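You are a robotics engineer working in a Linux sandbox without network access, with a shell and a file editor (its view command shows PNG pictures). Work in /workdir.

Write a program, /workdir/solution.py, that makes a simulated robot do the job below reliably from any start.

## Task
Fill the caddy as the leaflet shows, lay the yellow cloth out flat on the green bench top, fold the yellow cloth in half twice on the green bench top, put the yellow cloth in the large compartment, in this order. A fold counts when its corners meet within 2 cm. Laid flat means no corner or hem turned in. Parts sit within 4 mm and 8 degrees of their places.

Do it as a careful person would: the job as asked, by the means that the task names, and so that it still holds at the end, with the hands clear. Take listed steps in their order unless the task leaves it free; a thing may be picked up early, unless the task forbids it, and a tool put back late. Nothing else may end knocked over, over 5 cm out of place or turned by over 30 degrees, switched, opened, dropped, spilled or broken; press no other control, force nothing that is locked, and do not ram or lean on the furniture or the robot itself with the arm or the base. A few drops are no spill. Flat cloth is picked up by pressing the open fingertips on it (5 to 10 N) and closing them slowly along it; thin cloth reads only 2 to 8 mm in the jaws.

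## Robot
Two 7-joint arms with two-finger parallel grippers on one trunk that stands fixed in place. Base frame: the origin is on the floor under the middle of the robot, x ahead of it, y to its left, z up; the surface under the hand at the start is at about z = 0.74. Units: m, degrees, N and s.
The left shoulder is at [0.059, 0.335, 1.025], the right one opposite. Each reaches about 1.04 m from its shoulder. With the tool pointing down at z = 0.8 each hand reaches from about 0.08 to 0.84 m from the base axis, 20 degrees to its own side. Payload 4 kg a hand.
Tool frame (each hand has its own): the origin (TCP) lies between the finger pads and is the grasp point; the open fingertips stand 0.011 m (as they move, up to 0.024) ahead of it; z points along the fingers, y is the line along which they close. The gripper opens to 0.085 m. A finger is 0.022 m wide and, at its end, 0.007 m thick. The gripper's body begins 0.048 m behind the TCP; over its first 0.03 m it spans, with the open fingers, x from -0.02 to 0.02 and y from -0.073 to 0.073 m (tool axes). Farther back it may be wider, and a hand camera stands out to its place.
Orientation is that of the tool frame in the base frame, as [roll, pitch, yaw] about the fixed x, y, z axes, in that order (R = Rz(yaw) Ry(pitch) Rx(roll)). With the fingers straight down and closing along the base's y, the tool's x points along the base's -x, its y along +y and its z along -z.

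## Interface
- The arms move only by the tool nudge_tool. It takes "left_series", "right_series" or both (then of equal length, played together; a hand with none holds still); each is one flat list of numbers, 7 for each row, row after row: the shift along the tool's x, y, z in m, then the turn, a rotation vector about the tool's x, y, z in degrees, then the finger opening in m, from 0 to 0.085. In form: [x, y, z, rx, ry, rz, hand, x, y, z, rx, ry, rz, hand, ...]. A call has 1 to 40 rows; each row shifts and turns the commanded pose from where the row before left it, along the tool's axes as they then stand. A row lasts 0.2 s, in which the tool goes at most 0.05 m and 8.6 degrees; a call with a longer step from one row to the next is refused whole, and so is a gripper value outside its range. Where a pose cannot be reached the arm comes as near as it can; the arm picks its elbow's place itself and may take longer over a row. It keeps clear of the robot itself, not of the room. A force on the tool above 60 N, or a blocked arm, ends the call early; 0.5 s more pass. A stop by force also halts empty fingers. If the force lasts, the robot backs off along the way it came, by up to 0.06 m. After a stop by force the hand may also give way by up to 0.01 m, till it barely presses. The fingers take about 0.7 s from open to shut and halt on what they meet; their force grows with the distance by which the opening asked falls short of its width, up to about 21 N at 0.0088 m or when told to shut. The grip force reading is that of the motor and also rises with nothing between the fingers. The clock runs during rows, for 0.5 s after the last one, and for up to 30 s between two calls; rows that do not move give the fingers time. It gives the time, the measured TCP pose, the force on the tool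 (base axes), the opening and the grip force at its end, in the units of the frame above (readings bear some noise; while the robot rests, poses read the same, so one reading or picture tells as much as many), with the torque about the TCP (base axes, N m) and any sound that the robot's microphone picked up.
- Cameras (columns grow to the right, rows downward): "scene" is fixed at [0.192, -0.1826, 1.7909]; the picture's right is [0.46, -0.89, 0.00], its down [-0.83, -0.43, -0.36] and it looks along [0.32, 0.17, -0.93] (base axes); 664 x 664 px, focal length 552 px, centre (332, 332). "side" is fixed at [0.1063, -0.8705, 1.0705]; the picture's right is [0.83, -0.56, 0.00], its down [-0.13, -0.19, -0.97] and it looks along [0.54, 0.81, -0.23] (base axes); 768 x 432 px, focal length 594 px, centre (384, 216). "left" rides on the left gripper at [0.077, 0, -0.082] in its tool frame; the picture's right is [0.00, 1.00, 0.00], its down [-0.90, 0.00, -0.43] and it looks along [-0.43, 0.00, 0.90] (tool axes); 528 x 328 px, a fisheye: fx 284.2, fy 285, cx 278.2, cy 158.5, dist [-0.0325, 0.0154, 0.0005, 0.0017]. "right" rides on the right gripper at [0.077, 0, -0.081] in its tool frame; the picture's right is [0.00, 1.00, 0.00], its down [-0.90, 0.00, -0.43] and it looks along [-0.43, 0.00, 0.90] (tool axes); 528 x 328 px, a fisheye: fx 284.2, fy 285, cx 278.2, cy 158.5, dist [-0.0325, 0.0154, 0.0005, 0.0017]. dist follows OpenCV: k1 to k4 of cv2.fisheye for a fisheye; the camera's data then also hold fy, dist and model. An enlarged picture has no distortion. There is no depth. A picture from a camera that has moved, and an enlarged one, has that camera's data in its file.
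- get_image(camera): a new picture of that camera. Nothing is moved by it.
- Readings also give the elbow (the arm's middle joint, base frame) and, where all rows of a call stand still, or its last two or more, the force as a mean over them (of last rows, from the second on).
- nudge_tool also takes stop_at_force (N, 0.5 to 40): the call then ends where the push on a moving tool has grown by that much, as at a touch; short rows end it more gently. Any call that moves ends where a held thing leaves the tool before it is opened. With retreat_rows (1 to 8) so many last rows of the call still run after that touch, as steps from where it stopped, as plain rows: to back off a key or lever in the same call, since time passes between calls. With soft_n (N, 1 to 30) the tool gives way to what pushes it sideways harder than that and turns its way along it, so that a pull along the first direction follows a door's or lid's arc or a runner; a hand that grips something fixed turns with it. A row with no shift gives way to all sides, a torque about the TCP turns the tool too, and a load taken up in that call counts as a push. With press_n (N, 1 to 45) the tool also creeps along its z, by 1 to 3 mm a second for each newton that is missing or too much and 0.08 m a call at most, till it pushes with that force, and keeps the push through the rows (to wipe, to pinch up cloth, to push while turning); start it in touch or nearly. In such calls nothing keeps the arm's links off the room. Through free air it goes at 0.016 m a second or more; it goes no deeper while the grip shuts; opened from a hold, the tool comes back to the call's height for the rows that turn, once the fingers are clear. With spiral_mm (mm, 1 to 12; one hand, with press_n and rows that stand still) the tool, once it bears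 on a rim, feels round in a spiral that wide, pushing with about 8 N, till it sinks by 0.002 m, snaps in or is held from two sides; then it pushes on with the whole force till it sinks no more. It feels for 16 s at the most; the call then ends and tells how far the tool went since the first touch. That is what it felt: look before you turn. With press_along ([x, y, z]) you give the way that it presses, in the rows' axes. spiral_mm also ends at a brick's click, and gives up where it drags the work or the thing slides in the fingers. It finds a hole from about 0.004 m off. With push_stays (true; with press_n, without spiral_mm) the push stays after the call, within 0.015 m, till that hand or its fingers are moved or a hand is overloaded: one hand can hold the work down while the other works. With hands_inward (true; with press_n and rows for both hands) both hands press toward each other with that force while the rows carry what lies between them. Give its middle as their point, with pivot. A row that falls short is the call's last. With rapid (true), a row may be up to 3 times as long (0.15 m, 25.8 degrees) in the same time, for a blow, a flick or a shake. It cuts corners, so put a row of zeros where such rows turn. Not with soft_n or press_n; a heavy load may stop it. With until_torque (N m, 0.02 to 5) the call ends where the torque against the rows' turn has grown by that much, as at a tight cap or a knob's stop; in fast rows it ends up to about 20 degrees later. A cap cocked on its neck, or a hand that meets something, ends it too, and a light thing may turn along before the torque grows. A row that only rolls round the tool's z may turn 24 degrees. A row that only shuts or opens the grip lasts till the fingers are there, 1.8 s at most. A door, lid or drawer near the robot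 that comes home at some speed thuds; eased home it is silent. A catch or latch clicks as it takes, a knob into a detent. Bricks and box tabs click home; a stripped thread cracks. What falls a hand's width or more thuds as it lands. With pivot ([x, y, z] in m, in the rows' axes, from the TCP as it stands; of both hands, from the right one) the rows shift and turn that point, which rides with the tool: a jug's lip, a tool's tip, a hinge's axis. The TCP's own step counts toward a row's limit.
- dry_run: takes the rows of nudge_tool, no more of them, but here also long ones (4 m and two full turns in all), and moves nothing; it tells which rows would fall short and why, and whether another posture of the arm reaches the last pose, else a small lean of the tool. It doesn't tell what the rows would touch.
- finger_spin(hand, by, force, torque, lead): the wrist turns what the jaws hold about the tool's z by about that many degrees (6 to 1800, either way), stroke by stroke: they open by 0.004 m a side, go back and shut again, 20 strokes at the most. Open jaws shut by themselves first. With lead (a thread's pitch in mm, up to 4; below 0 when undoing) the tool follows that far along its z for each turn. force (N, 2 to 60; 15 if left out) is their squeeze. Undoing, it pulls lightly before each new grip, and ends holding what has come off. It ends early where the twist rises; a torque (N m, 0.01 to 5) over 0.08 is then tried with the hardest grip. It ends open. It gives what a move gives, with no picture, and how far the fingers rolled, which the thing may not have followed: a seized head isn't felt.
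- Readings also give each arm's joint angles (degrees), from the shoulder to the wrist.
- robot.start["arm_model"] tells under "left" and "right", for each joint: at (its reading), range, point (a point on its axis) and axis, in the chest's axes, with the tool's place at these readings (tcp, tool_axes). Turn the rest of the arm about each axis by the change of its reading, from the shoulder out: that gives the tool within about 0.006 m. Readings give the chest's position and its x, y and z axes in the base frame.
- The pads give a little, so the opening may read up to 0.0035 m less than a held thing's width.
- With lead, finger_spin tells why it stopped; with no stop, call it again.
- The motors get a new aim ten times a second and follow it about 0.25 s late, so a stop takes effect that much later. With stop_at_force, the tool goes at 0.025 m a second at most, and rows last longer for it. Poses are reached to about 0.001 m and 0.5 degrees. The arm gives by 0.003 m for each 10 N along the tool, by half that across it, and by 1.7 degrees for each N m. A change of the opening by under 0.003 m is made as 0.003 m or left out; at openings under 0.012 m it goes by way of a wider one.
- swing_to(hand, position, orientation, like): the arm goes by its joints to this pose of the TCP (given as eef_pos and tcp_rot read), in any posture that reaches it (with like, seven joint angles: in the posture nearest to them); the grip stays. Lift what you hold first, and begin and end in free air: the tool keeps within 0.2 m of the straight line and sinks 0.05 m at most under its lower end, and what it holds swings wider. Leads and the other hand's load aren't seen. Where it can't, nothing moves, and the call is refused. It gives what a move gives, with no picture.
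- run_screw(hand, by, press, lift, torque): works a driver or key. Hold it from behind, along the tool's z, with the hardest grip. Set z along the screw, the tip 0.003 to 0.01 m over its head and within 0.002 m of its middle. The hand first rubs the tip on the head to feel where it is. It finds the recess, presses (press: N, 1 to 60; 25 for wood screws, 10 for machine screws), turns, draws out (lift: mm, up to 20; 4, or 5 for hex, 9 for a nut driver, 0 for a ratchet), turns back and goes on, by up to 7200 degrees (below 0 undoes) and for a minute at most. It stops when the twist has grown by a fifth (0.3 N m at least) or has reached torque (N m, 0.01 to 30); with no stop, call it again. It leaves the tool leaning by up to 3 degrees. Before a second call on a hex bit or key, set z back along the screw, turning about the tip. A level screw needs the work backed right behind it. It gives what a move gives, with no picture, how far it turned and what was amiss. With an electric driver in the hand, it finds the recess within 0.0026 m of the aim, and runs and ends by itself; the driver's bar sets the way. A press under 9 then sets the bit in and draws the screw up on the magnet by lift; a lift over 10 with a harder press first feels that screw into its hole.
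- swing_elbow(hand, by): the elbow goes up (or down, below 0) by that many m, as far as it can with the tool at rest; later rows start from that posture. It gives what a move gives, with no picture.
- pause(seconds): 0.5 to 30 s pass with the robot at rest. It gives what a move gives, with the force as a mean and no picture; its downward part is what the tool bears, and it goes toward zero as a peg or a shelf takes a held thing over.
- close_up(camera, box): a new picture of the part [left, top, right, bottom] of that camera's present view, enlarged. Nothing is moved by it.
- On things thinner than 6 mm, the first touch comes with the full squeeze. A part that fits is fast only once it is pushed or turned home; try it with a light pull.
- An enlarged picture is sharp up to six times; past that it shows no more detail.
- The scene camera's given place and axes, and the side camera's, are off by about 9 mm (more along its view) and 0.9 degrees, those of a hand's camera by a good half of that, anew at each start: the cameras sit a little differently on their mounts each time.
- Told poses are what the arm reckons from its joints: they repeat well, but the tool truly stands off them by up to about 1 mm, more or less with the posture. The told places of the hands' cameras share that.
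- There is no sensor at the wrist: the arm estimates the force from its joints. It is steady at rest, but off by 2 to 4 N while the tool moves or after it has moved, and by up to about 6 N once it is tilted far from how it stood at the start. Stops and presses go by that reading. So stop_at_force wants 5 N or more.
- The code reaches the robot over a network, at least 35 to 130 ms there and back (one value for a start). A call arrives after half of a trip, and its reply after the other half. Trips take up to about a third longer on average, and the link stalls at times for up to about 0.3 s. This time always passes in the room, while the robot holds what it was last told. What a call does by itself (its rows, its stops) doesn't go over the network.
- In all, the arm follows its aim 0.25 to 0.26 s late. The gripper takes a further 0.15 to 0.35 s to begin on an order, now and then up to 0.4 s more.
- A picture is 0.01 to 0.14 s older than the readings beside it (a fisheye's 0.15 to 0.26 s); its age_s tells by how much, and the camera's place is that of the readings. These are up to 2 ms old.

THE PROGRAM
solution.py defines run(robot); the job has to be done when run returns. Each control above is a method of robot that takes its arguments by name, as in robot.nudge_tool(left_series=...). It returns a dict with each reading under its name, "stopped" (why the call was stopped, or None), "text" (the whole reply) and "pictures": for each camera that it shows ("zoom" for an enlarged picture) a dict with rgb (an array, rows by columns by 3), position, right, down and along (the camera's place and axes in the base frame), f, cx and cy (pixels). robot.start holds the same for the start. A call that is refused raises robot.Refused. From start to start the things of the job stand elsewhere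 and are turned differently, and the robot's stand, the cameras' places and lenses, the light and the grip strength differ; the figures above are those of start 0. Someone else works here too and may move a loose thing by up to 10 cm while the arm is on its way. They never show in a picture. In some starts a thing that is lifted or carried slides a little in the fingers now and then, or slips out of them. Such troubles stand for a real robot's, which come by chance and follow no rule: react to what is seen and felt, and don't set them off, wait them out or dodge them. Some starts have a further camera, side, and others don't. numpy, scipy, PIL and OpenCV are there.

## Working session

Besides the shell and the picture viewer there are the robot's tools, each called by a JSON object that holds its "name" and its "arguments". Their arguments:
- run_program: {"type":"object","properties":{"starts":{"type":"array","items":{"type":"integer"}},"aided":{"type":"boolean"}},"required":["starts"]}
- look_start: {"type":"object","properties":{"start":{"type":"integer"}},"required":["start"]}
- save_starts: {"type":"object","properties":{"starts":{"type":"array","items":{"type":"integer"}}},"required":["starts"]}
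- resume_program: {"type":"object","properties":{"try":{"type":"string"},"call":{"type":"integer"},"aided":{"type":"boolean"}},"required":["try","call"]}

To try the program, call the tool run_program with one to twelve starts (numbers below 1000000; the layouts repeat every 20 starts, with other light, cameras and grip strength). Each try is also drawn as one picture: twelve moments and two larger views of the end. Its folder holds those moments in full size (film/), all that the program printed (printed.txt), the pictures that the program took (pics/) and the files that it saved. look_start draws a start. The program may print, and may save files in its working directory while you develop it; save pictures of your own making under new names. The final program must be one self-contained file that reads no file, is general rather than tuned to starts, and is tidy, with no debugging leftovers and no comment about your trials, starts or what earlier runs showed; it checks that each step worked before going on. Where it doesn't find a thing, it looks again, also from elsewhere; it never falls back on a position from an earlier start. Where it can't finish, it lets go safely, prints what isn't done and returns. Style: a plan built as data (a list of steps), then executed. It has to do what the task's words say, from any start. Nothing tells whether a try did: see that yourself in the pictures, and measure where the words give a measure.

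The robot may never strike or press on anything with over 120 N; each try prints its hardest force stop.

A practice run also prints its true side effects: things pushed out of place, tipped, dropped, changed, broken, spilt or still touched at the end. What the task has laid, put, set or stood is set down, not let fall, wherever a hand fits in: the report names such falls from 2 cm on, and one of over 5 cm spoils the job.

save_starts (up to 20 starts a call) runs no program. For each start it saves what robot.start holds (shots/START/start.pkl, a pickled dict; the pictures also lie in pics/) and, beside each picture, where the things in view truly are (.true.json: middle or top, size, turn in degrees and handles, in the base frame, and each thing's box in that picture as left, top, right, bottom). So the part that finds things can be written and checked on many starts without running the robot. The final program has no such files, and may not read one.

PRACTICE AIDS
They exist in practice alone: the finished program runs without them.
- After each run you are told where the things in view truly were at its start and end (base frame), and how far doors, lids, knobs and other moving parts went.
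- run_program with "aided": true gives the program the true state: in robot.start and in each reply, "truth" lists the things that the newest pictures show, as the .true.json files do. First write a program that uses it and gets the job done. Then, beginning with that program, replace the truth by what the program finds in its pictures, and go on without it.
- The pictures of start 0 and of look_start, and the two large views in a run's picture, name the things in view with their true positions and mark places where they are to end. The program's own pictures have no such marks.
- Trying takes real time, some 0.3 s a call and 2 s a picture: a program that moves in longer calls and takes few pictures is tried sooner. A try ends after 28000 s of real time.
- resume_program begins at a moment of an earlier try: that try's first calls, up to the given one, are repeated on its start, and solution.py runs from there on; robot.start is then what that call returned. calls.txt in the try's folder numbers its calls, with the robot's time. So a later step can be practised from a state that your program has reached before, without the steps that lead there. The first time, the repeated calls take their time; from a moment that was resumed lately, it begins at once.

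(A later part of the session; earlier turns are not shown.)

```bash
cd /workdir; cat dev/src/30_sight.py dev/src/40_things.py
```

```text
def align(pairings, guess, moved, reach, stiffness=0.0):
    """Refines parameters so that model edges fall on the edges found.

    `pairings` holds (view, model points, pixels, normals, weights); `moved(x, view, points)` projects the model.
    Returns the parameters and how far each edge point is still off.
    """
    def misses(x):
        return np.concatenate([np.sum((moved(x, view, points) - pixels) * normals, -1) * weights
                               for view, points, pixels, normals, weights in pairings])

    result = least_squares(lambda x: np.concatenate([misses(x), (x - guess) * np.maximum(stiffness, 1e-3)]), guess,
                           loss="cauchy", f_scale=max(0.4, reach / 6), x_scale=0.01, max_nfev=15)
    return result.x, np.abs(misses(result.x))


CAMERA_PLACE = np.array([0.077, 0.0, -0.081])
CAMERA_AXES = {"right": [0.0, 1.0, 0.0], "down": [-0.9028, 0.0, -0.4301], "along": [-0.4301, 0.0, 0.9028]}
MIDDLE_BOX = (130, 0, 426, 296)
FINGER_BOXES = {-1: (70, 180, 218, 328), 1: (338, 180, 486, 328)}
# Edges of the wide open finger pad on the tool's +y side: two ends in mm, the brighter side, samples.
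PAD_EDGES = (
    ((10.89, 44.40, -24.32), (11.07, 44.31, 5.68), (0, 1, 0), 16),
    ((10.89, 49.54, -24.32), (11.01, 49.44, -4.32), (0, -1, 0), 10),
    ((10.88, 45.20, -25.88), (10.88, 48.20, -25.88), (0, 0, 1), 6),
    ((-11.11, 42.80, -24.18), (-10.94, 42.79, 4.82), (0, -1, 0), 16),
    ((-5.90, 42.50, 10.79), (6.10, 42.49, 10.71), (0, -1, 0), 8),
)


def edge_model(edges):
    """Points, tangents and brighter sides along straight edges that are given in mm."""
    rows = [(point / 1000, unit(np.subtract(end, start)), bright)
            for start, end, bright, count in edges for point in np.linspace(start, end, count)]
    return np.array(rows).transpose(1, 0, 2)


def find_mount(pictures):
    """How a hand camera sits on its mount, from pictures [(side of the finger, picture)] of its own pads."""
    shots = []
    for side, picture in pictures:
        view = View({**picture, **CAMERA_AXES, "position": CAMERA_PLACE})
        shots.append((view, 16 * np.sqrt(view.rgb.astype(np.float32).mean(-1)), edge_model(PAD_EDGES) * [1, side, 1]))
    shifts = block(*(np.arange(-span, span, step) for span, step in ((0.012, 8e-4), (0.012, 8e-4), (0.022, 0.002))))
    scores = 0.0
    for view, image, (points, tangents, bright) in shots:
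        soft, pixels = cv2.GaussianBlur(image, (0, 0), 2.5), view.project(points)
        normals = across(unit(view.project(points + 1e-3 * tangents) - pixels))
        normals *= 4 * np.sign(np.sum(normals * (view.project(points + 1e-3 * bright) - pixels), -1))[:, None]
        moved = view.project(points - (shifts @ view.axes.T)[:, None])
        scores = scores + np.clip(sample(soft, moved + normals) - sample(soft, moved - normals), -25, 25).sum(1)
    mount = np.concatenate([shifts[np.argmax(scores)], np.zeros(3)])
    for reach in (10, 6, 3, 2):
        pairings = []
        for view, image, model in shots:
            pixels, normals, steps = snap_to_edges(view.remount(mount), image, *model, reach)
            pairings.append((view, model[0], pixels, normals, steps > 2))
        mount, _ = align(pairings, mount, lambda x, view, points: view.remount(x).project(points), reach, 20.0)
    return mount


def hand_blocks(opening):
    """Convex lumps, in the tool frame, that cover the fingers and the gripper's body."""
    half, tip = opening / 2, fingertip(opening)
    yield block((-0.032, 0.032), (-0.04, 0.04), (-0.075, -0.067))
    for mirror in ([1, 1, 1], [1, -1, 1]):
        pad = block((-0.012, 0.012), (half - 0.001, half + 0.008), (tip - 0.04, tip + 0.001))
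        back = block((-0.012, 0.012), (half, half + 0.016), (tip - 0.045, tip - 0.009))
        knuckle = block((-0.015, 0.015), (half - 0.002, half + 0.034), (tip - 0.06, tip - 0.038))
        root = block((-0.02, 0.02), (0.002, 0.05), (-0.07,))
        yield from (np.vstack([pad, back]) * mirror, np.vstack([knuckle, root]) * mirror)


class HandView(View):
    """A hand camera's view: `tint` has its colours as shares of the bench's green, `clear` is 0 on the hand."""

    def __init__(self, picture, mount, green, pose, lumps):
        super().__init__({**picture, "position": pose.pos + pose.axes @ CAMERA_PLACE}, mount)
        self.tint = (self.rgb + np.float32(4)) / green
        self.clear = np.ones(self.rgb.shape[:2], np.float32)
        for lump in lumps:
            outline = cv2.convexHull(np.int32(np.round(self.project(pose.pos + lump @ pose.axes.T))))
            cv2.fillConvexPoly(self.clear, outline, 0.0)

    def sees(self, points):
        pixels, ahead = self.project(points), unit(points - self.origin) @ self.axes[:, 2]
        return self.contains(pixels) & (sample(self.clear, pixels) > 0.99) & (ahead > 0.3)

    def redness(self, green_weight):
        return self.tint[..., 0] - green_weight * self.tint[..., 1]

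    def green_at(self, points):
        tint = sample(self.tint, self.project(points))
        return tint[..., 0] < 1.16 * tint[..., 1]


class Eye:
    """A hand's camera."""

    def __init__(self, rig, arm):
        self.robot, self.arm = rig.robot, arm
        self.mount, self.green = np.zeros(6), None

    def picture(self, box=None):
        if box is None:
            return self.robot.get_image(camera=self.arm.side)["pictures"][self.arm.side]
        return self.robot.close_up(camera=self.arm.side, box=[float(v) for v in box])["pictures"]["zoom"]

    def finger_pictures(self):
        return [(side, self.picture(box)) for side, box in FINGER_BOXES.items()]

    def calibrate(self, finger_pictures, bench_pictures):
        self.mount = find_mount(finger_pictures)
        colours = np.concatenate([cv2.blur(picture["rgb"], (3, 3)).reshape(-1, 3) for picture in bench_pictures])
        green = (colours[:, 1] > 1.1 * colours[:, 0]) & (colours[:, 1] > 1.05 * colours[:, 2]) & (colours[:, 1] > 40)
        if green.mean() < 0.03:
            raise Trouble("the green bench top is not in sight")
        self.green = np.median(colours[green], axis=0).astype(np.float32) + 4

    def view(self, picture, pose, opening, held=()):
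        return HandView(picture, self.mount, self.green, pose, [*hand_blocks(opening), *held])

    def look(self, box=MIDDLE_BOX, held=()):
        return self.view(self.picture(box), self.arm.pose, self.arm.width, held)


def viewing_pose(target, distance, heading, pitch=0.0):
    """The pose in which the hand's camera has the target in the middle of the free part of its picture."""
    pose = Pose(np.zeros(3), heading, lean_toward(toward(heading), pitch))
    return pose.shifted(target - pose.axes @ (distance * unit([-0.3, 0.0, 0.95]) + CAMERA_PLACE))


class Chart:
    """Views laid onto a level plane, each cell from the view that sees it most steeply; columns run along x.

    `red` and `blue` are log ratios to green and `light` is the log brightness; all are zero on the bare bench.
    """

    def __init__(self, views, z, centre, reach, cell):
        self.cell, self.corner = cell, np.asarray(centre)[:2] - reach
        columns, rows = np.int32(np.broadcast_to(reach, 2) * 2 / cell) + 1
        self.points = self.corner + cell * np.dstack(np.meshgrid(np.arange(columns), np.arange(rows)))
        self.tint = np.ones((rows, columns, 3), np.float32)
        steepest, points = np.zeros((rows, columns)), at_height(self.points, z)
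        for view in views:
            pixels, steep = view.project(points), unit(view.origin - points)[..., 2] * view.sees(points)
            blur = max(0.5, 0.4 * cell * view.focal[0] / (view.origin[2] - z))
            self.tint[steep > steepest] = sample(cv2.GaussianBlur(view.tint, (0, 0), blur), pixels)[steep > steepest]
            steepest = np.maximum(steepest, steep)
        self.seen = steepest > 0
        self.red, self.blue, self.light = self.tones(0.7)

    def tones(self, blur):
        red, green, blue = np.log(cv2.GaussianBlur(self.tint, (0, 0), blur) + 1e-3).transpose(2, 0, 1)
        return red - green, blue - green, green

    def cells(self, points):
        return (np.asarray(points)[..., :2] - self.corner) / self.cell

    def read(self, layer, points):
        return sample(np.float32(layer), self.cells(points))

    def outlines(self, mask):
        """The outlines of a mask's patches in base coordinates, the largest first."""
        found, _ = cv2.findContours(np.uint8(mask), cv2.RETR_EXTERNAL, cv2.CHAIN_APPROX_NONE)
        return [self.corner + self.cell * line[:, 0] for line in sorted(found, key=cv2.contourArea, reverse=True)]

    def filled(self, outline):
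        return cv2.fillPoly(np.zeros(self.seen.shape, np.uint8), [np.int32(np.round(self.cells(outline)))], 1) > 0

    def gaps(self, mask):
        """The distance from each cell to the mask, below zero inside it."""
        outside, inside = (cv2.distanceTransform(np.uint8(part), cv2.DIST_L2, 5) for part in (~mask, mask))
        return np.clip(outside - inside, -2000, 2000) * self.cell

    def opened(self, mask, width):
        size = int(width / self.cell) | 1
        disc = cv2.getStructuringElement(cv2.MORPH_ELLIPSE, (size, size))
        return cv2.morphologyEx(np.uint8(mask), cv2.MORPH_OPEN, disc) > 0

    def best_fit(self, inside, around, size, margin, step):
        """The score and Spot of the rectangle with the most `inside` evidence in it and `around` evidence about it."""
        half = int((np.hypot(*size[:2]) / 2 + margin[1]) / self.cell) + 1
        offsets = self.cell * np.dstack(np.meshgrid(*[np.arange(-half, half + 1)] * 2))
        best = (-np.inf, None)
        for yaw in np.arange(0, 180, step):
            gap = Spot(np.zeros(2), yaw).gap(offsets, size)
            zones = ((inside, gap < 0), (around, (gap > margin[0]) & (gap < margin[1])))
            score = sum(cv2.filter2D(np.float32(evidence), -1, np.float32(zone / zone.sum()),
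                                     borderType=cv2.BORDER_CONSTANT) for evidence, zone in zones)
            peak = np.unravel_index(np.argmax(score), score.shape)
            if score[peak] > best[0]:
                best = (float(score[peak]), Spot(self.points[peak], float(yaw)))
        return best


def hull(points):
    return cv2.convexHull(np.float32(points))[:, 0].astype(float)


def area(outline):
    return cv2.contourArea(np.float32(outline))
# ---------------------------------------------------------------- the things of the job

def likeness(chart, colour, blur=0.0025):
    """How like a colour (red, blue, light) each cell is, from 0 to 1."""
    tones = np.minimum(np.dstack(chart.tones(blur / chart.cell)), (0.85, 1.0, 1.0))
    return np.exp(-0.5 * np.sum(((tones - colour) / (0.15, 0.11, 0.5)) ** 2, -1)) * chart.seen


def is_green(chart):
    return chart.seen & (chart.red < 0.13) & (np.abs(chart.blue) < 0.13)


def is_yellow(chart):
    """The cloth: deep yellow, with the paler sheen that borders on it."""
    deep = chart.opened(chart.seen & (chart.blue < -0.5) & (chart.red > 0.2), 0.005)
    return (chart.gaps(deep) < 0.008) & chart.seen & (chart.red > 0.2) & (chart.blue < -0.27) if deep.any() else deep


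CADDY_SIZE = (0.22774, 0.34374)
CADDY_WALL = 0.00574
CADDY_FLOOR = BENCH + 0.006
CADDY_TOP = BENCH + 0.030
CADDY_WOOD = (0.51, -0.19, -0.1)
COMPARTMENT = (np.array([0.0, 0.0585]), (0.212, 0.210))


def wall_edges(inset):
    """The top edges of the caddy's walls, outer (inset 0) or inner, with the side on which the wall's top lies."""
    x, y = np.multiply(CADDY_SIZE, 500) - inset * 1000
    z, turn = CADDY_TOP * 1000, 1 if inset else -1
    return edge_model([edge for s in (1, -1) for edge in (
        ((s * x, 10 - y, z), (s * x, y - 10, z), (s * turn, 0, 0), 40),
        ((10 - x, s * y, z), (x - 10, s * y, z), (0, s * turn, 0), 26))])


def spot_of(x):
    return Spot(x[:2], np.degrees(x[2]))


def shows_caddy(views, spot):
    """Whether the side walls and the end walls both show where they should, with the green bench beyond them."""
    points, tangents, inward = wall_edges(0.0)
    ends, seen, found = np.abs(tangents[:, 0]) > 0.5, 0, 0
    points, tangents, inward = spot.place(points), tangents @ spin(spot.yaw).T, inward @ spin(spot.yaw).T
    for view in views:
        pixels, _, steps = snap_to_edges(view, view.redness(0.5), points, tangents, inward, 2)
        beyond = view.green_at(points - 0.005 * inward) | view.green_at(at_height(points - 0.006 * inward, BENCH))
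        seen = seen + view.sees(points)
        found = found + (view.sees(points) & beyond & (steps > 0.03) & (length(pixels - view.project(points)) < 1.2))
    return all(found[walls].sum() >= max(6, 0.4 * seen[walls].sum()) for walls in (ends, ~ends))


def fit_caddy(views, spot, reaches=(8, 6, 3, 2)):
    """The caddy's place from the edges of its walls' tops, or None if they are not there."""
    x = np.array([*spot.xy, np.radians(spot.yaw)])
    for reach in reaches:
        model = wall_edges(0.0) if reach > 5 else np.hstack([wall_edges(0.0), wall_edges(CADDY_WALL)])
        spot, pairings = spot_of(x), []
        for view in views:
            image = view.redness(1.0 if reach > 5 else 0.5)
            tangents, inward = model[1:] @ spin(spot.yaw).T
            pixels, normals, steps = snap_to_edges(view, image, spot.place(model[0]), tangents, inward, reach)
            good = (steps > 0.03) & view.sees(spot.place(model[0]))
            pairings.append((view, model[0][good], pixels[good], normals[good], 1.0))
        x, _ = align(pairings, x, lambda x, view, points: view.project(spot_of(x).place(points)), reach)
    return spot_of(x) if shows_caddy(views, spot_of(x)) else None


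def find_caddy(views, centre, reach, leaflet):
    """The caddy's Spot, turned so that its pockets lie toward -y, or None."""
    chart = Chart(views, CADDY_TOP, centre, reach, 0.004)
    wood = likeness(chart, CADDY_WOOD) * (leaflet.gap(chart.points) > 0)
    score, spot = chart.best_fit(wood, is_green(chart), CADDY_SIZE, (0.004, 0.025), 3)
    spot = fit_caddy(views, spot) if score > 1.0 else None
    if spot is None:
        return None
    floor = Chart(views, CADDY_FLOOR, spot.xy, 0.21, 0.001)
    lines = cv2.GaussianBlur(floor.light, (0, 0), 4) - floor.light
    half = block(np.arange(-0.08, 0.081, 0.002), np.arange(-0.15, -0.07, 0.002), [0.0])
    ends = [replace(spot, yaw=spot.yaw + turn) for turn in (0, 180)]
    return max(ends, key=lambda end: np.abs(floor.read(lines, end.place(half))).mean())


def rounded(size, radius, z):
    """Points round a rectangle with rounded corners, at a height."""
    rays = np.array([toward(angle) for angle in np.arange(7.5, 360, 15)])
    return at_height(np.sign(rays) * (np.asarray(size) / 2 - radius) + radius * rays, z)


@dataclass(frozen=True, eq=False)
class Part:
    """A part as the leaflet shows it. Its outline is that of a `body` with clean edges and of rough `bristles`."""
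    name: str
    size: tuple
    colour: tuple
    seat: tuple             # x, y and turn of its place in the caddy
    rim: float              # height of what it has to go between
    tips: float             # height of the fingertips above its foot when it is held
    gauge: float            # the opening when it is held
    body: tuple             # length, width, corner radius, lower and upper height
    bristles: tuple = ()

    @property
    def round(self):
        return self.size[0] == self.size[1]

    @property
    def shape(self):
        """Points of its convex outline, and the weight that each deserves in a fit."""
        solids = [(solid, weight) for solid, weight in ((self.body, 1.0), (self.bristles, 0.15)) if solid]
        rings = [(rounded(solid[:2], solid[2], z), weight) for solid, weight in solids for z in solid[3:]]
        return np.vstack([ring for ring, _ in rings]), np.repeat([weight for _, weight in rings], 24)

    def seat_in(self, caddy):
        return Spot(caddy.place(self.seat[:2]), caddy.yaw + self.seat[2])


DIVIDER = Part("divider", (0.214, 0.008, 0.036), (0.46, -0.01, -0.6), (0.0, -0.052, 0), 0.024, 0.016, 0.008,
               (0.214, 0.008, 0.001, 0.001, 0.0355))
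CREAM_BRUSH = Part("cream brush", (0.12, 0.035, 0.038), (0.41, -0.2, -0.4), (-0.030, -0.089, 0), 0.008, 0.026, 0.031,
                   (0.12, 0.035, 0.008, 0.003, 0.012), (0.110, 0.029, 0.002, 0.036))
BLACK_BRUSH = replace(CREAM_BRUSH, name="black brush", colour=(0.39, 0.06, -1.6), seat=(-0.030, -0.140, 0))
DAUBER = Part("dauber", (0.036, 0.036, 0.036), (0.58, -0.21, -0.87), (0.068, -0.089, 90), 0.008, 0.022, 0.031,
              (0.036, 0.036, 0.018, 0.001, 0.012), (0.031, 0.031, 0.0155, 0.035))
TIN = Part("red tin", (0.036, 0.036, 0.024), (0.85, 0.1, -0.4), (0.068, -0.140, 90), 0.008, 0.012, 0.0355,
           (0.036, 0.036, 0.018, 0.014, 0.022))
PARTS = (DIVIDER, CREAM_BRUSH, BLACK_BRUSH, DAUBER, TIN)


def silhouette(view, points, weights, placed):
    """Samples along a convex shape's outline in a view: points, placed tangents and weights."""
    pixels = view.project(placed)
    ring = cv2.convexHull(np.float32(pixels), returnPoints=False).ravel()
    rows = []
    for a, b in zip(ring, np.roll(ring, -1)):
        count = int(np.ceil(length(pixels[a] - pixels[b]) / 6))
        rows += [[*(points[a] + share * (points[b] - points[a])), *unit(placed[b] - placed[a]), min(weights[[a, b]])]
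                 for share in (np.arange(count) + 0.5) / count]
    rows = np.array(rows)
    return rows[:, :3], rows[:, 3:6], rows[:, 6]


def fit_outline(view, part, guess, place, reaches, stiffness=0.0):
    """Fits `place(x, points)` of a part to its outline against the green bench; returns x and the share that fits."""
    image, x = 0.7 * view.redness(1.4), np.array(guess, float)
    shape, trust = part.shape
    for reach in reaches:
        points, tangents, weights = silhouette(view, shape, trust, place(x, shape))
        placed = place(x, points)
        inward = np.cross(tangents, placed - view.origin)
        inward = unit(inward * np.sum(inward * (place(x, shape).mean(0) - placed), -1)[:, None])
        pixels, normals, steps = snap_to_edges(view, image, placed, tangents, inward, reach)
        seen = view.sees(placed)
        good = seen & (steps > 0.012)
        if good.sum() < 6:
            return x, 0.0
        pairing = (view, points[good], pixels[good], normals[good], weights[good] if reach < 8 else 1.0)
        x, misses = align([pairing], x, lambda x, view, points: view.project(place(x, points)), reach, stiffness)
    return x, np.sum(misses < 1.5) / seen.sum()


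def fit_part(view, part, spot, reaches=(14, 8, 4, 3)):
    """The Spot of a part that stands on the bench near a guess, and the share of its outline that fits."""
    x, share = fit_outline(view, part, [*spot.xy, np.radians(spot.yaw)],
                           lambda x, points: spot_of(x).place(points) + BENCH * UP, reaches, (0, 0, 1.0))
    return spot_of(x), share


LEAFLET_TOP = BENCH + 0.27


class Patch:
    """A flat outline on the bench, which may be empty."""

    def __init__(self, chart, mask):
        self.chart, self.gaps = chart, chart.gaps(mask) - 1.0

    def gap(self, points):
        return self.chart.read(self.gaps, points) + 1.0


class Bench:
    """What is known of the bench top and of the things on it."""

    def __init__(self, views):
        chart = Chart(views, BENCH, (0.62, 0.0), np.array([0.55, 0.9]), 0.003)
        greens = chart.outlines(chart.opened(is_green(chart), 0.012))
        if not greens or area(greens[0]) < 0.2:
            raise Trouble("the green bench top is not in sight")
        centre, self.size, yaw = cv2.minAreaRect(np.float32(np.vstack([g for g in greens if area(g) > 0.02])))
        self.top = Spot(np.array(centre), yaw)
        self.reach = np.abs(spin(yaw)[:2, :2]) @ self.size / 2 + 0.02
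        white = (chart.red > 0.15) & (chart.red < 0.45) & (chart.blue > 0.0) & (chart.light > -0.35)
        sheets = [line for line in chart.outlines(chart.opened(white & (self.inset(chart.points) > 0.015), 0.007))
                  if area(line) > 0.002]
        self.leaflet = Patch(chart, chart.filled(hull(np.vstack(sheets))) if sheets else np.zeros_like(white))
        self.caddy, self.cloth, self.spots = None, None, {}
        self.update(views, PARTS)

    def update(self, views, parts):
        """Finds the caddy, the cloth and these parts anew in views of the whole bench."""
        self.caddy = find_caddy(views, self.top.xy, self.reach, self.leaflet) if self.caddy is None else (
            fit_caddy(views, self.caddy) or find_caddy(views, self.top.xy, self.reach, self.leaflet))
        if self.caddy is None:
            raise Trouble("the caddy is not in sight")
        chart = Chart(views, BENCH + 0.01, self.top.xy, self.reach, 0.0025)
        self.cloth = Patch(chart, is_yellow(chart) & self.open_top(chart.points))
        self.spots = {}
        for part in parts:
            spot = self.search(views, part, self.top.xy, self.reach, 0.0025)
            if spot is not None:
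                self.spots[part] = spot

    def inset(self, points):
        """How far points lie within the bench's edges."""
        return -self.top.gap(points, self.size)

    def open_top(self, points):
        return (self.inset(points) > 0) & (self.leaflet.gap(points) > 0.004) & (self.caddy.gap(points, CADDY_SIZE) > 0)

    def room(self, points, but=None):
        """The distance from points to the nearest thing, leaving out one part or the cloth."""
        gaps = [self.leaflet.gap(points), self.caddy.gap(points, CADDY_SIZE)]
        gaps += [spot.gap(points, part.size) for part, spot in self.spots.items() if part is not but]
        return np.min(gaps + ([] if but is self.cloth else [self.cloth.gap(points)]), axis=0)

    def hand_room(self, pose):
        """How far a hand in this pose keeps from the leaflet, which leans back."""
        centres, radii = pose.pos + HAND_BALLS[:, :3] @ pose.axes.T, HAND_BALLS[:, 3]
        gaps = self.leaflet.gap(centres - np.outer(centres[:, 2] - BENCH, [0.35, 0.0, 0.0]))
        return float(np.min(np.maximum(gaps, centres[:, 2] - LEAFLET_TOP) - radii))

    def search(self, views, part, centre, reach, cell):
        """The Spot on the open bench top that looks most like a part, or None."""
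        chart = Chart(views, BENCH + part.size[2] - 0.004, centre, reach, cell)
        like = likeness(chart, part.colour, 0.0025 if part.bristles else 0.001)
        like *= (self.inset(chart.points) > -0.02) & (self.leaflet.gap(chart.points) > 0) & ~is_yellow(chart)
        like *= self.caddy.gap(chart.points, CADDY_SIZE) > 0.002
        foreign = np.float32(~is_green(chart) & ~is_yellow(chart) & (self.inset(chart.points) > 0))
        core = np.maximum(np.subtract(part.size[:2], 0.01), 0.006)
        step = 180 if part.round else 3 if part is DIVIDER else 10
        score, spot = chart.best_fit(like, -0.6 * np.maximum(like, 0.7 * foreign), core, (0.014, 0.026), step)
        self.score = score
        return spot if score > 0.3 else None
```

```bash
cd /workdir; cat dev/src/50_workplace.py dev/src/60_filling.py
```

```text
# ---------------------------------------------------------------- the arms at the bench

CRUISE = BENCH + 0.13


class Workplace:
    """The arms, their cameras and what these have shown of the bench."""

    def __init__(self, robot):
        self.rig = Rig(robot)
        self.arms = list(self.rig.arms.values())
        self.eyes = {arm: Eye(self.rig, arm) for arm in self.arms}
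        self.bench = None

    @staticmethod
    def stations(arm, shift=(0.0, 0.0)):
        """Poses from which an arm sees its half of the bench, the inner one first."""
        targets = [at_height(np.add((0.5, arm.sign * y), shift), BENCH) for y in (0.16, 0.5)]
        return [viewing_pose(target, 0.47, arm.sign * 90, -16) for target in targets]

    def reach(self, arm, pose, **options):
        """Takes an empty hand to a pose, by the joints where rows cannot get it there."""
        if any(map(arm.can_run, arm.routes(pose, CRUISE))):
            stopped = self.rig.travel(arm, pose, CRUISE, **options)
        else:
            self.rig.go(arm, arm.raised(arm.aim, CRUISE), **options)
            stopped = self.rig.swing(arm, pose, arm.posture(pose))
        if stopped:
            raise Trouble(f"the {arm.side} arm was stopped on its way: {stopped}")

    def park(self, arm):
        home = Pose(arm.around(arm.sign * 47, 0.40, 1.02), arm.sign * 110)
        if length(arm.aim.pos - home.pos) > 0.02:
            self.reach(arm, home, speed=0.24)

    def get_ready(self):
        """Brings the arms into a known posture, calibrates their cameras and finds everything on the bench."""
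        views = []
        for arm in self.arms:
            outer = self.stations(arm)[1]
            self.rig.swing(arm, outer, arm.posture(outer))
        for arm, eye in self.eyes.items():
            shots, fingers = [], []
            for pose in self.stations(arm):
                self.reach(arm, pose, opening=WIDE_OPEN, still=3)
                shots.append((eye.picture(), arm.pose, arm.width))
                fingers += eye.finger_pictures()
            eye.calibrate(fingers, [shot[0] for shot in shots])
            views += [eye.view(*shot) for shot in shots]
        self.bench = Bench(views)
        for arm in self.arms:
            arm.room = self.bench.hand_room

    def survey(self, parts, shift=(0.0, 0.0)):
        """Looks over the whole bench again."""
        views = []
        for arm, eye in self.eyes.items():
            self.park(self.rig.other(arm))
            for pose in self.stations(arm, shift):
                self.reach(arm, pose, opening=WIDE_OPEN, still=3, speed=0.24)
                views.append(eye.look(None))
        self.bench.update(views, parts)
        return views

    def viewpoint(self, arm, target, distance, heading):
        """A pose from which an arm sees a target from above, with about this heading, or None."""
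        options = itertools.product((0, 30, -30, 60, -60, 90, -90, 135, -135, 180), (0, -15, 12, 24, 36))
        for turn, pitch in sorted(options, key=lambda option: abs(option[0]) / 6 + abs(option[1] + 5)):
            pose = viewing_pose(target, distance, heading + turn, pitch)
            if arm.posture(pose, 10) is not None:
                return pose
        return None

    def look_at(self, arm, target, distance, heading, box=MIDDLE_BOX):
        pose = self.viewpoint(arm, target, distance, heading)
        if pose is None:
            raise Trouble(f"the {arm.side} hand cannot get a view of {np.round(target, 2)}")
        self.park(self.rig.other(arm))
        self.reach(arm, pose, opening=WIDE_OPEN, still=3, speed=0.24)
        return self.eyes[arm].look(box)
# ---------------------------------------------------------------- filling the caddy

class Mishap(Exception):
    """Something went amiss that a fresh look and another go can mend."""


@dataclass(frozen=True)
class Grasp:
    """How a hand holds a part: pitched about the closing line, and `shift` off its middle toward the camera."""
    arm: Arm
    part: Part
    pitch: float
    shift: float

    def pose(self, spot, foot, roll=0.0):
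        """The tool's pose for the part at a Spot that is turned like the hand's heading; `roll` tips it on its side."""
        tips = [-self.shift, 0.0, self.part.tips + 0.008 * abs(toward(self.pitch)[1])]
        upright = with_tips_at(tips, 0.0, lean_toward((1.0, 0.0), self.pitch), self.part.gauge)
        turn = spin(spot.yaw) @ turn_matrix(np.radians([roll, 0.0, 0.0]))
        foot += abs(toward(roll)[1]) * self.part.size[1] / 2
        return Pose.from_axes(at_height(spot.xy, foot) + turn @ upright.pos, turn @ upright.axes)

    def strain(self, spot, roll):
        """The wrist's angle when it stands the part at a Spot, or None if it cannot."""
        postures = [self.arm.posture(self.pose(spot, BENCH + height, roll)) for height in (0.0, 0.07)]
        return None if any(joints is None for joints in postures) else float(np.degrees(postures[0][6]))

    def least_roll(self, spot, roll):
        """How much of a roll has to stay for the arm to reach a Spot."""
        return next((roll * share for share in (0.0, 0.3, 0.6) if self.strain(spot, roll * share) is not None), roll)

    def solid(self, points):
        """Points of the held part in the tool's frame."""
        pose = self.pose(Spot(np.zeros(2)), 0.0)
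        return (points - pose.pos) @ pose.axes


@dataclass(frozen=True)
class Transfer:
    grasp: Grasp
    source: Spot
    goal: Spot
    roll: float
    seats: bool
    cost: float


class Filler:
    """Takes parts from the bench to their places in the caddy."""

    PITCHES = (0, 7, -7, 14, -14, 22, -22)
    RELAY_COST = 10
    GOES = 10

    def __init__(self, place):
        self.place, self.rig, self.bench = place, place.rig, place.bench
        self.seated = []

    def fit(self, part):
        for _ in range(self.GOES):
            try:
                if self.attempt(part):
                    self.seated.append(part)
                    return
            except Mishap as mishap:
                print(f"{part.name}: {mishap}")
        raise Trouble(f"the {part.name} does not get into its place")

    def attempt(self, part):
        """Moves a part to its seat or to where the other hand can take it; tells whether it is seated."""
        self.find(part)
        transfer = self.plan(part)
        arm = transfer.grasp.arm
        self.examine(arm, part, transfer.source.yaw)
        transfer = self.plan(part)
        if transfer.grasp.arm is not arm:
            return False
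        grasp = self.pick(transfer.grasp, transfer.source)
        if not transfer.seats:
            self.set_down(grasp, transfer.goal)
            return False
        seat = self.sight_seat(grasp, transfer)
        if seat is None:
            self.set_down(grasp, transfer.source)
            self.place.survey(self.loose())
            raise Mishap("the caddy is not where it was")
        if not self.insert(grasp, seat, transfer.roll):
            self.rig.go(arm, arm.aim.shifted(0.03 * UP), speed=0.06)
            self.set_down(grasp, transfer.source)
            raise Mishap("it did not go home")
        return True

    def loose(self):
        return [part for part in PARTS if part not in self.seated]

    # ---- finding

    def find(self, part):
        for shift in ((0.0, 0.0), (-0.06, 0.03)):
            if part not in self.bench.spots:
                self.place.survey(self.loose(), shift)
        if part not in self.bench.spots:
            raise Trouble(f"the {part.name} is not in sight")

    def examine(self, arm, part, heading):
        """Measures from close by where a part stands."""
        for _ in range(3):
            guess = self.bench.spots.pop(part)
            view = self.place.look_at(arm, at_height(guess.xy, BENCH + 0.02), 0.17 + 0.4 * part.size[0], heading)
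            spot = self.bench.search([view], part, guess.xy, 0.2, 0.0015)
            if spot is None:
                raise Mishap("it is not where it was")
            fitted, share = fit_part(view, part, spot)
            self.bench.spots[part] = fitted if share > 0.4 else spot
            log('examine',part.name,round(share,2),off(part,fitted),off(part,spot))
            if share > 0.4 and length(spot.xy - guess.xy) < 0.04:
                return
        raise Trouble(f"the {part.name} does not stand as it should")

    # ---- planning

    def finger_room(self, grasp, spot):
        side = grasp.part.size[1] / 2 + 0.015
        fingers = block((-grasp.shift - 0.011, -grasp.shift + 0.011), (-side - 0.012, -side, side, side + 0.012), [0])
        return float(self.bench.room(spot.place(fingers), but=grasp.part).min())

    def ways(self, grasp, spot, step, rolls=(0,)):
        """The turns of a Spot, `step` apart, at which a grasp works, each with its roll and its wrist angle."""
        turned = [replace(spot, yaw=spot.yaw + turn) for turn in range(0, 360, step)]
        return [(way, roll, strain) for way in turned for roll in rolls
                if (strain := grasp.strain(way, roll)) is not None]

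    def transfer(self, arm, part, source, goal, seats):
        """The easiest way for an arm to take a part from one Spot to another, or None."""
        step = 30 if part.round else 180
        shifts = (0.035, 0.06) if part is DIVIDER else (0.0,) if part.round else (0.0, 0.03)
        rolls = (0,) if not seats else (12, -12) if part is DIVIDER else (6, -6, 9, -9)
        best = None
        for pitch, shift in itertools.product(self.PITCHES, shifts):
            grasp, base = Grasp(arm, part, pitch, shift), abs(pitch) + 150 * (shift - shifts[0])
            goals = self.ways(grasp, goal, 180 if seats else step, rolls) if not best or base < best.cost else []
            goals = [(end, roll, last, abs(grasp.least_roll(end, roll))) for end, roll, last in goals]
            for start, _, first in self.ways(grasp, source, step) if goals else []:
                cramped = 1200 * np.clip(0.012 - self.finger_room(grasp, start), 0.0, 0.03)
                for end, roll, last, slant in goals:
                    cost = base + cramped + abs(roll) / 10 + slant * (30 if part is DIVIDER else 2.5)
                    cost += (abs(first - last) + abs(first) / 2) / 100
                    if not best or cost < best.cost:
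                        best = Transfer(grasp, start, end, roll, seats, cost)
        return best

    def free_spots(self, part):
        """Spots on the open bench with room for a part and for fingers, those between the arms first."""
        near = np.array([0.48, 0.0])
        grid = block(np.arange(-0.3, 0.31, 0.03), np.arange(-0.39, 0.4, 0.03), [0.0])[:, :2] + near
        outline = block(np.linspace(-0.5, 0.5, 7) * part.size[0], np.array([-0.5, 0.5]) * part.size[1], [0.0])
        spots = []
        for yaw in (0,) if part.round else (0, 45, 90, 135):
            points = grid[:, None] + Spot(np.zeros(2), yaw).place(outline[:, :2])
            room = np.minimum(self.bench.room(points, but=part), self.bench.inset(points)).min(1)
            spots += [(length(xy - near) - 4 * min(gap, 0.06), Spot(xy, yaw)) for xy, gap in zip(grid, room) if gap > 0.03]
        return [spot for _, spot in sorted(spots, key=lambda pair: pair[0])]

    def plan(self, part):
        """A Transfer to the part's seat, or else to a Spot from which one is possible."""
        source, seat = self.bench.spots[part], part.seat_in(self.bench.caddy)
        arms = sorted(self.place.arms, key=lambda arm: length(arm.shoulder[:2] - seat.xy))
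        options = [way for arm in arms if (way := self.transfer(arm, part, source, seat, True))]
        if all(way.cost > self.RELAY_COST for way in options):
            relays = (self.relay(arms, part, source, spot, seat) for spot in self.free_spots(part)[:40])
            options += itertools.islice(filter(None, relays), 3)
        if not options:
            raise Trouble(f"no hand can bring the {part.name} to its place")
        return min(options, key=lambda way: way.cost)

    def relay(self, arms, part, source, spot, seat):
        """The first of two Transfers that seat a part by way of a Spot, with the cost of both, or None."""
        second = self.transfer(arms[0], part, spot, seat, True)
        firsts = [way for arm in arms if second and (way := self.transfer(arm, part, source, spot, False))]
        first = min(firsts, key=lambda way: way.cost, default=None)
        return first and replace(first, cost=first.cost + second.cost + self.RELAY_COST)

    # ---- handling

    def holds(self, grasp):
        return abs(grasp.arm.width - grasp.part.gauge) < 0.0025 + 0.06 * grasp.part.gauge

    def let_go(self, arm):
        self.rig.grip({arm: arm.width + 0.007}, 2)
        self.rig.go(arm, arm.aim.shifted(np.clip(BENCH + 0.08 - arm.aim.pos[2], 0.005, 0.045) * UP), speed=0.12)

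    def pick(self, grasp, spot):
        """Grips a part where it stands; returns the grasp as it turned out."""
        arm, part, pose = grasp.arm, grasp.part, grasp.pose(spot, BENCH)
        spare = np.clip(2 * self.finger_room(grasp, spot) + 0.02, 0.012, 0.03)
        above = pose.shifted((part.size[2] - part.tips + 0.015) * UP)
        self.place.reach(arm, above, opening=part.size[1] + spare, still=3)
        found, share = fit_part(self.place.eyes[arm].look(), part, spot, (20, 10, 4))
        log('pre',part.name,round(share,2),(spot.local(found.xy)*1000).round(1),off(part,found))
        if share < 0.35 or length(found.xy - spot.xy) > 0.006:
            raise Mishap("it is not where it was")
        blocked = self.rig.feel(arm, pose, pose.pos[2])
        if not blocked or arm.pose.pos[2] < pose.pos[2] + 0.003:
            self.rig.trim(arm, pose)
            if self.clasp(grasp):
                hand = Spot(spot.xy + (arm.pose.pos - pose.pos)[:2], spot.yaw)
                found, share = fit_part(self.place.eyes[arm].look(), part, hand, (14, 8, 4))
                log('picked',part.name,arm.side,grasp.pitch,arm.width,round(share,2),(hand.local(found.xy)*1000).round(1),off(part,found))
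                del self.bench.spots[part]
                return replace(grasp, shift=grasp.shift + (hand.local(found.xy)[0] if share > 0.4 else 0.0))
        self.let_go(arm)
        raise Mishap("the fingers did not get hold of it")

    def clasp(self, grasp):
        self.rig.grip({grasp.arm: grasp.part.size[1]}, 2)
        self.rig.grip({grasp.arm: 0.0})
        return self.holds(grasp)

    def check_hold(self, grasp):
        if not self.holds(grasp):
            log('LOST',grasp.arm.width); show(grasp.arm); self.rig.robot.get_image(camera='scene'); log(tr(grasp.part))
            self.let_go(grasp.arm)
            raise Mishap("it slipped out of the fingers")

    def carry(self, grasp, spot, roll=0.0):
        """Carries the held part to just over a Spot."""
        arm = grasp.arm
        line = np.linspace(arm.aim.pos[:2], spot.xy, 20)
        height = 0.085 if self.bench.cloth.gap(line).min() < grasp.part.size[0] / 2 + 0.04 else 0.056
        goal = grasp.pose(spot, BENCH + 0.056, roll)
        level = grasp.pose(spot, BENCH + 0.056, grasp.least_roll(spot, roll))
        if not self.rig.travel(arm, level, level.pos[2] + height - 0.056, speed=0.12) or self.holds(grasp):
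            self.rig.go(arm, goal, speed=0.12, still=2)
        self.check_hold(grasp)

    def set_down(self, grasp, spot):
        arm, pose = grasp.arm, grasp.pose(spot, BENCH)
        self.carry(grasp, spot)
        self.rig.feel(arm, pose.shifted(-0.002 * UP), pose.pos[2])
        self.rig.bear_down(arm, [arm.aim] * 5, 6)
        log('set',grasp.part.name,round((arm.pose.pos[2]-pose.pos[2])*1000,1))
        self.let_go(arm)
        self.bench.spots[grasp.part] = spot

    def sight_seat(self, grasp, transfer):
        """Carries the part over its seat and looks at the caddy; returns the seat as it lies now, or None."""
        arm, views = grasp.arm, []
        self.carry(grasp, transfer.goal, transfer.roll)
        over = arm.aim
        for pose in (over.shifted(at_height(shift * toward(over.heading), 0.0)) for shift in (0.0, 0.04, -0.04)):
            if views and not arm.can_run([pose]):
                continue
            if views:
                self.rig.go(arm, pose, speed=0.1, still=2)
            views.append(self.place.eyes[arm].look(None, [grasp.solid(grasp.part.shape[0])]))
            caddy = fit_caddy(views, self.bench.caddy, (16, 8, 6, 3, 2))
            log('hover',caddy and offc(caddy), 'in hand',inhand(grasp),transfer.roll,grasp.least_roll(transfer.goal,transfer.roll))
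            if caddy is not None:
                self.bench.caddy, seat = caddy, grasp.part.seat_in(caddy)
                return replace(seat, yaw=transfer.goal.yaw + wrap(seat.yaw - transfer.goal.yaw, 180))
        return None

    def insert(self, grasp, seat, roll):
        """Dips the part's low edge into the seat, slides it against the seat's side and rights it there.

        Returns whether it is home; if not, it is in the hand.
        """
        arm, part = grasp.arm, grasp.part
        side, last = np.sign(roll), grasp.least_roll(seat, roll)
        home = grasp.pose(seat, CADDY_FLOOR, last)

        def pose(x, y, tilt, foot):
            return grasp.pose(replace(seat, xy=seat.place([x, side * y])), foot, tilt)

        sweep = 0.0 if part.round else 0.0025
        entry = pose(sweep, 0.0025, roll, CADDY_FLOOR)
        self.rig.go(arm, entry.at(arm.aim.pos[2]), speed=0.05)
        self.rig.feel(arm, entry.shifted((part.rim - 0.004) * UP), entry.pos[2] + part.rim)
        foot = CADDY_FLOOR + arm.pose.pos[2] - entry.pos[2]
        rows = (0, 2, 7, 9, 15, 21, 24, 30)
        course = np.array([(sweep, 0.0025, roll), (sweep, 0.0025, roll), (-sweep, 0.0025, roll), (0, 0.0025, roll),
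                           (0, -0.0028, roll), (0, -0.002, last), (0, 0, last), (0, 0, last)])
        steps = np.array([np.interp(range(rows[-1]), rows, values) for values in course.T]).T
        self.rig.bear_down(arm, [pose(*step, foot) for step in steps], 6)
        if arm.pose.pos[2] > home.pos[2] + 0.0015:
            self.rig.bear_down(arm, [arm.aim] * 8, 9)
        log('foot',round((foot-CADDY_FLOOR)*1000,1),'left',round((arm.pose.pos[2]-home.pos[2])*1000,1),arm.force,inhand(grasp))
        self.check_hold(grasp)
        if arm.pose.pos[2] > home.pos[2] + 0.009:
            return False
        rise = self.feel_top(grasp, home)
        self.rig.robot.get_image(camera=arm.side)
        t=tr(part); c=truth('wooden caddy'); log('SEATED',part.name,'rise',round(rise*1000,1),t and ((Spot(np.array(c['centre'][:2]),c['yaw']).local(t['centre'])-part.seat[:2])*1000).round(1),t and round((t['centre'][2]-part.size[2]/2-CADDY_FLOOR)*1000),t and t.get('tilt'),'caddy',offc(self.bench.caddy))
        if abs(rise) < 0.0025:
            return True
        self.rig.grip({arm: part.size[1] + 0.012})
        self.rig.feel(arm, home.shifted(rise * UP), home.pos[2] + rise)
        self.clasp(grasp)
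        self.check_hold(grasp)
        return False

    def feel_top(self, grasp, home):
        """Lets go and taps the part's top with the shut fingers; returns how far above its place that is."""
        arm, part = grasp.arm, grasp.part
        tap = home.shifted((part.size[2] - part.tips + fingertip(0.0) - fingertip(part.gauge)) * UP)
        self.rig.grip({arm: arm.width + 0.007}, 2)
        self.rig.go(arm, tap.shifted(0.018 * UP), speed=0.08)
        self.rig.grip({arm: 0.0})
        self.rig.feel(arm, tap.shifted(-0.005 * UP), tap.pos[2])
        rise = arm.pose.pos[2] - tap.pos[2]
        self.rig.go(arm, tap.shifted(0.02 * UP), speed=0.08)
        return rise
```

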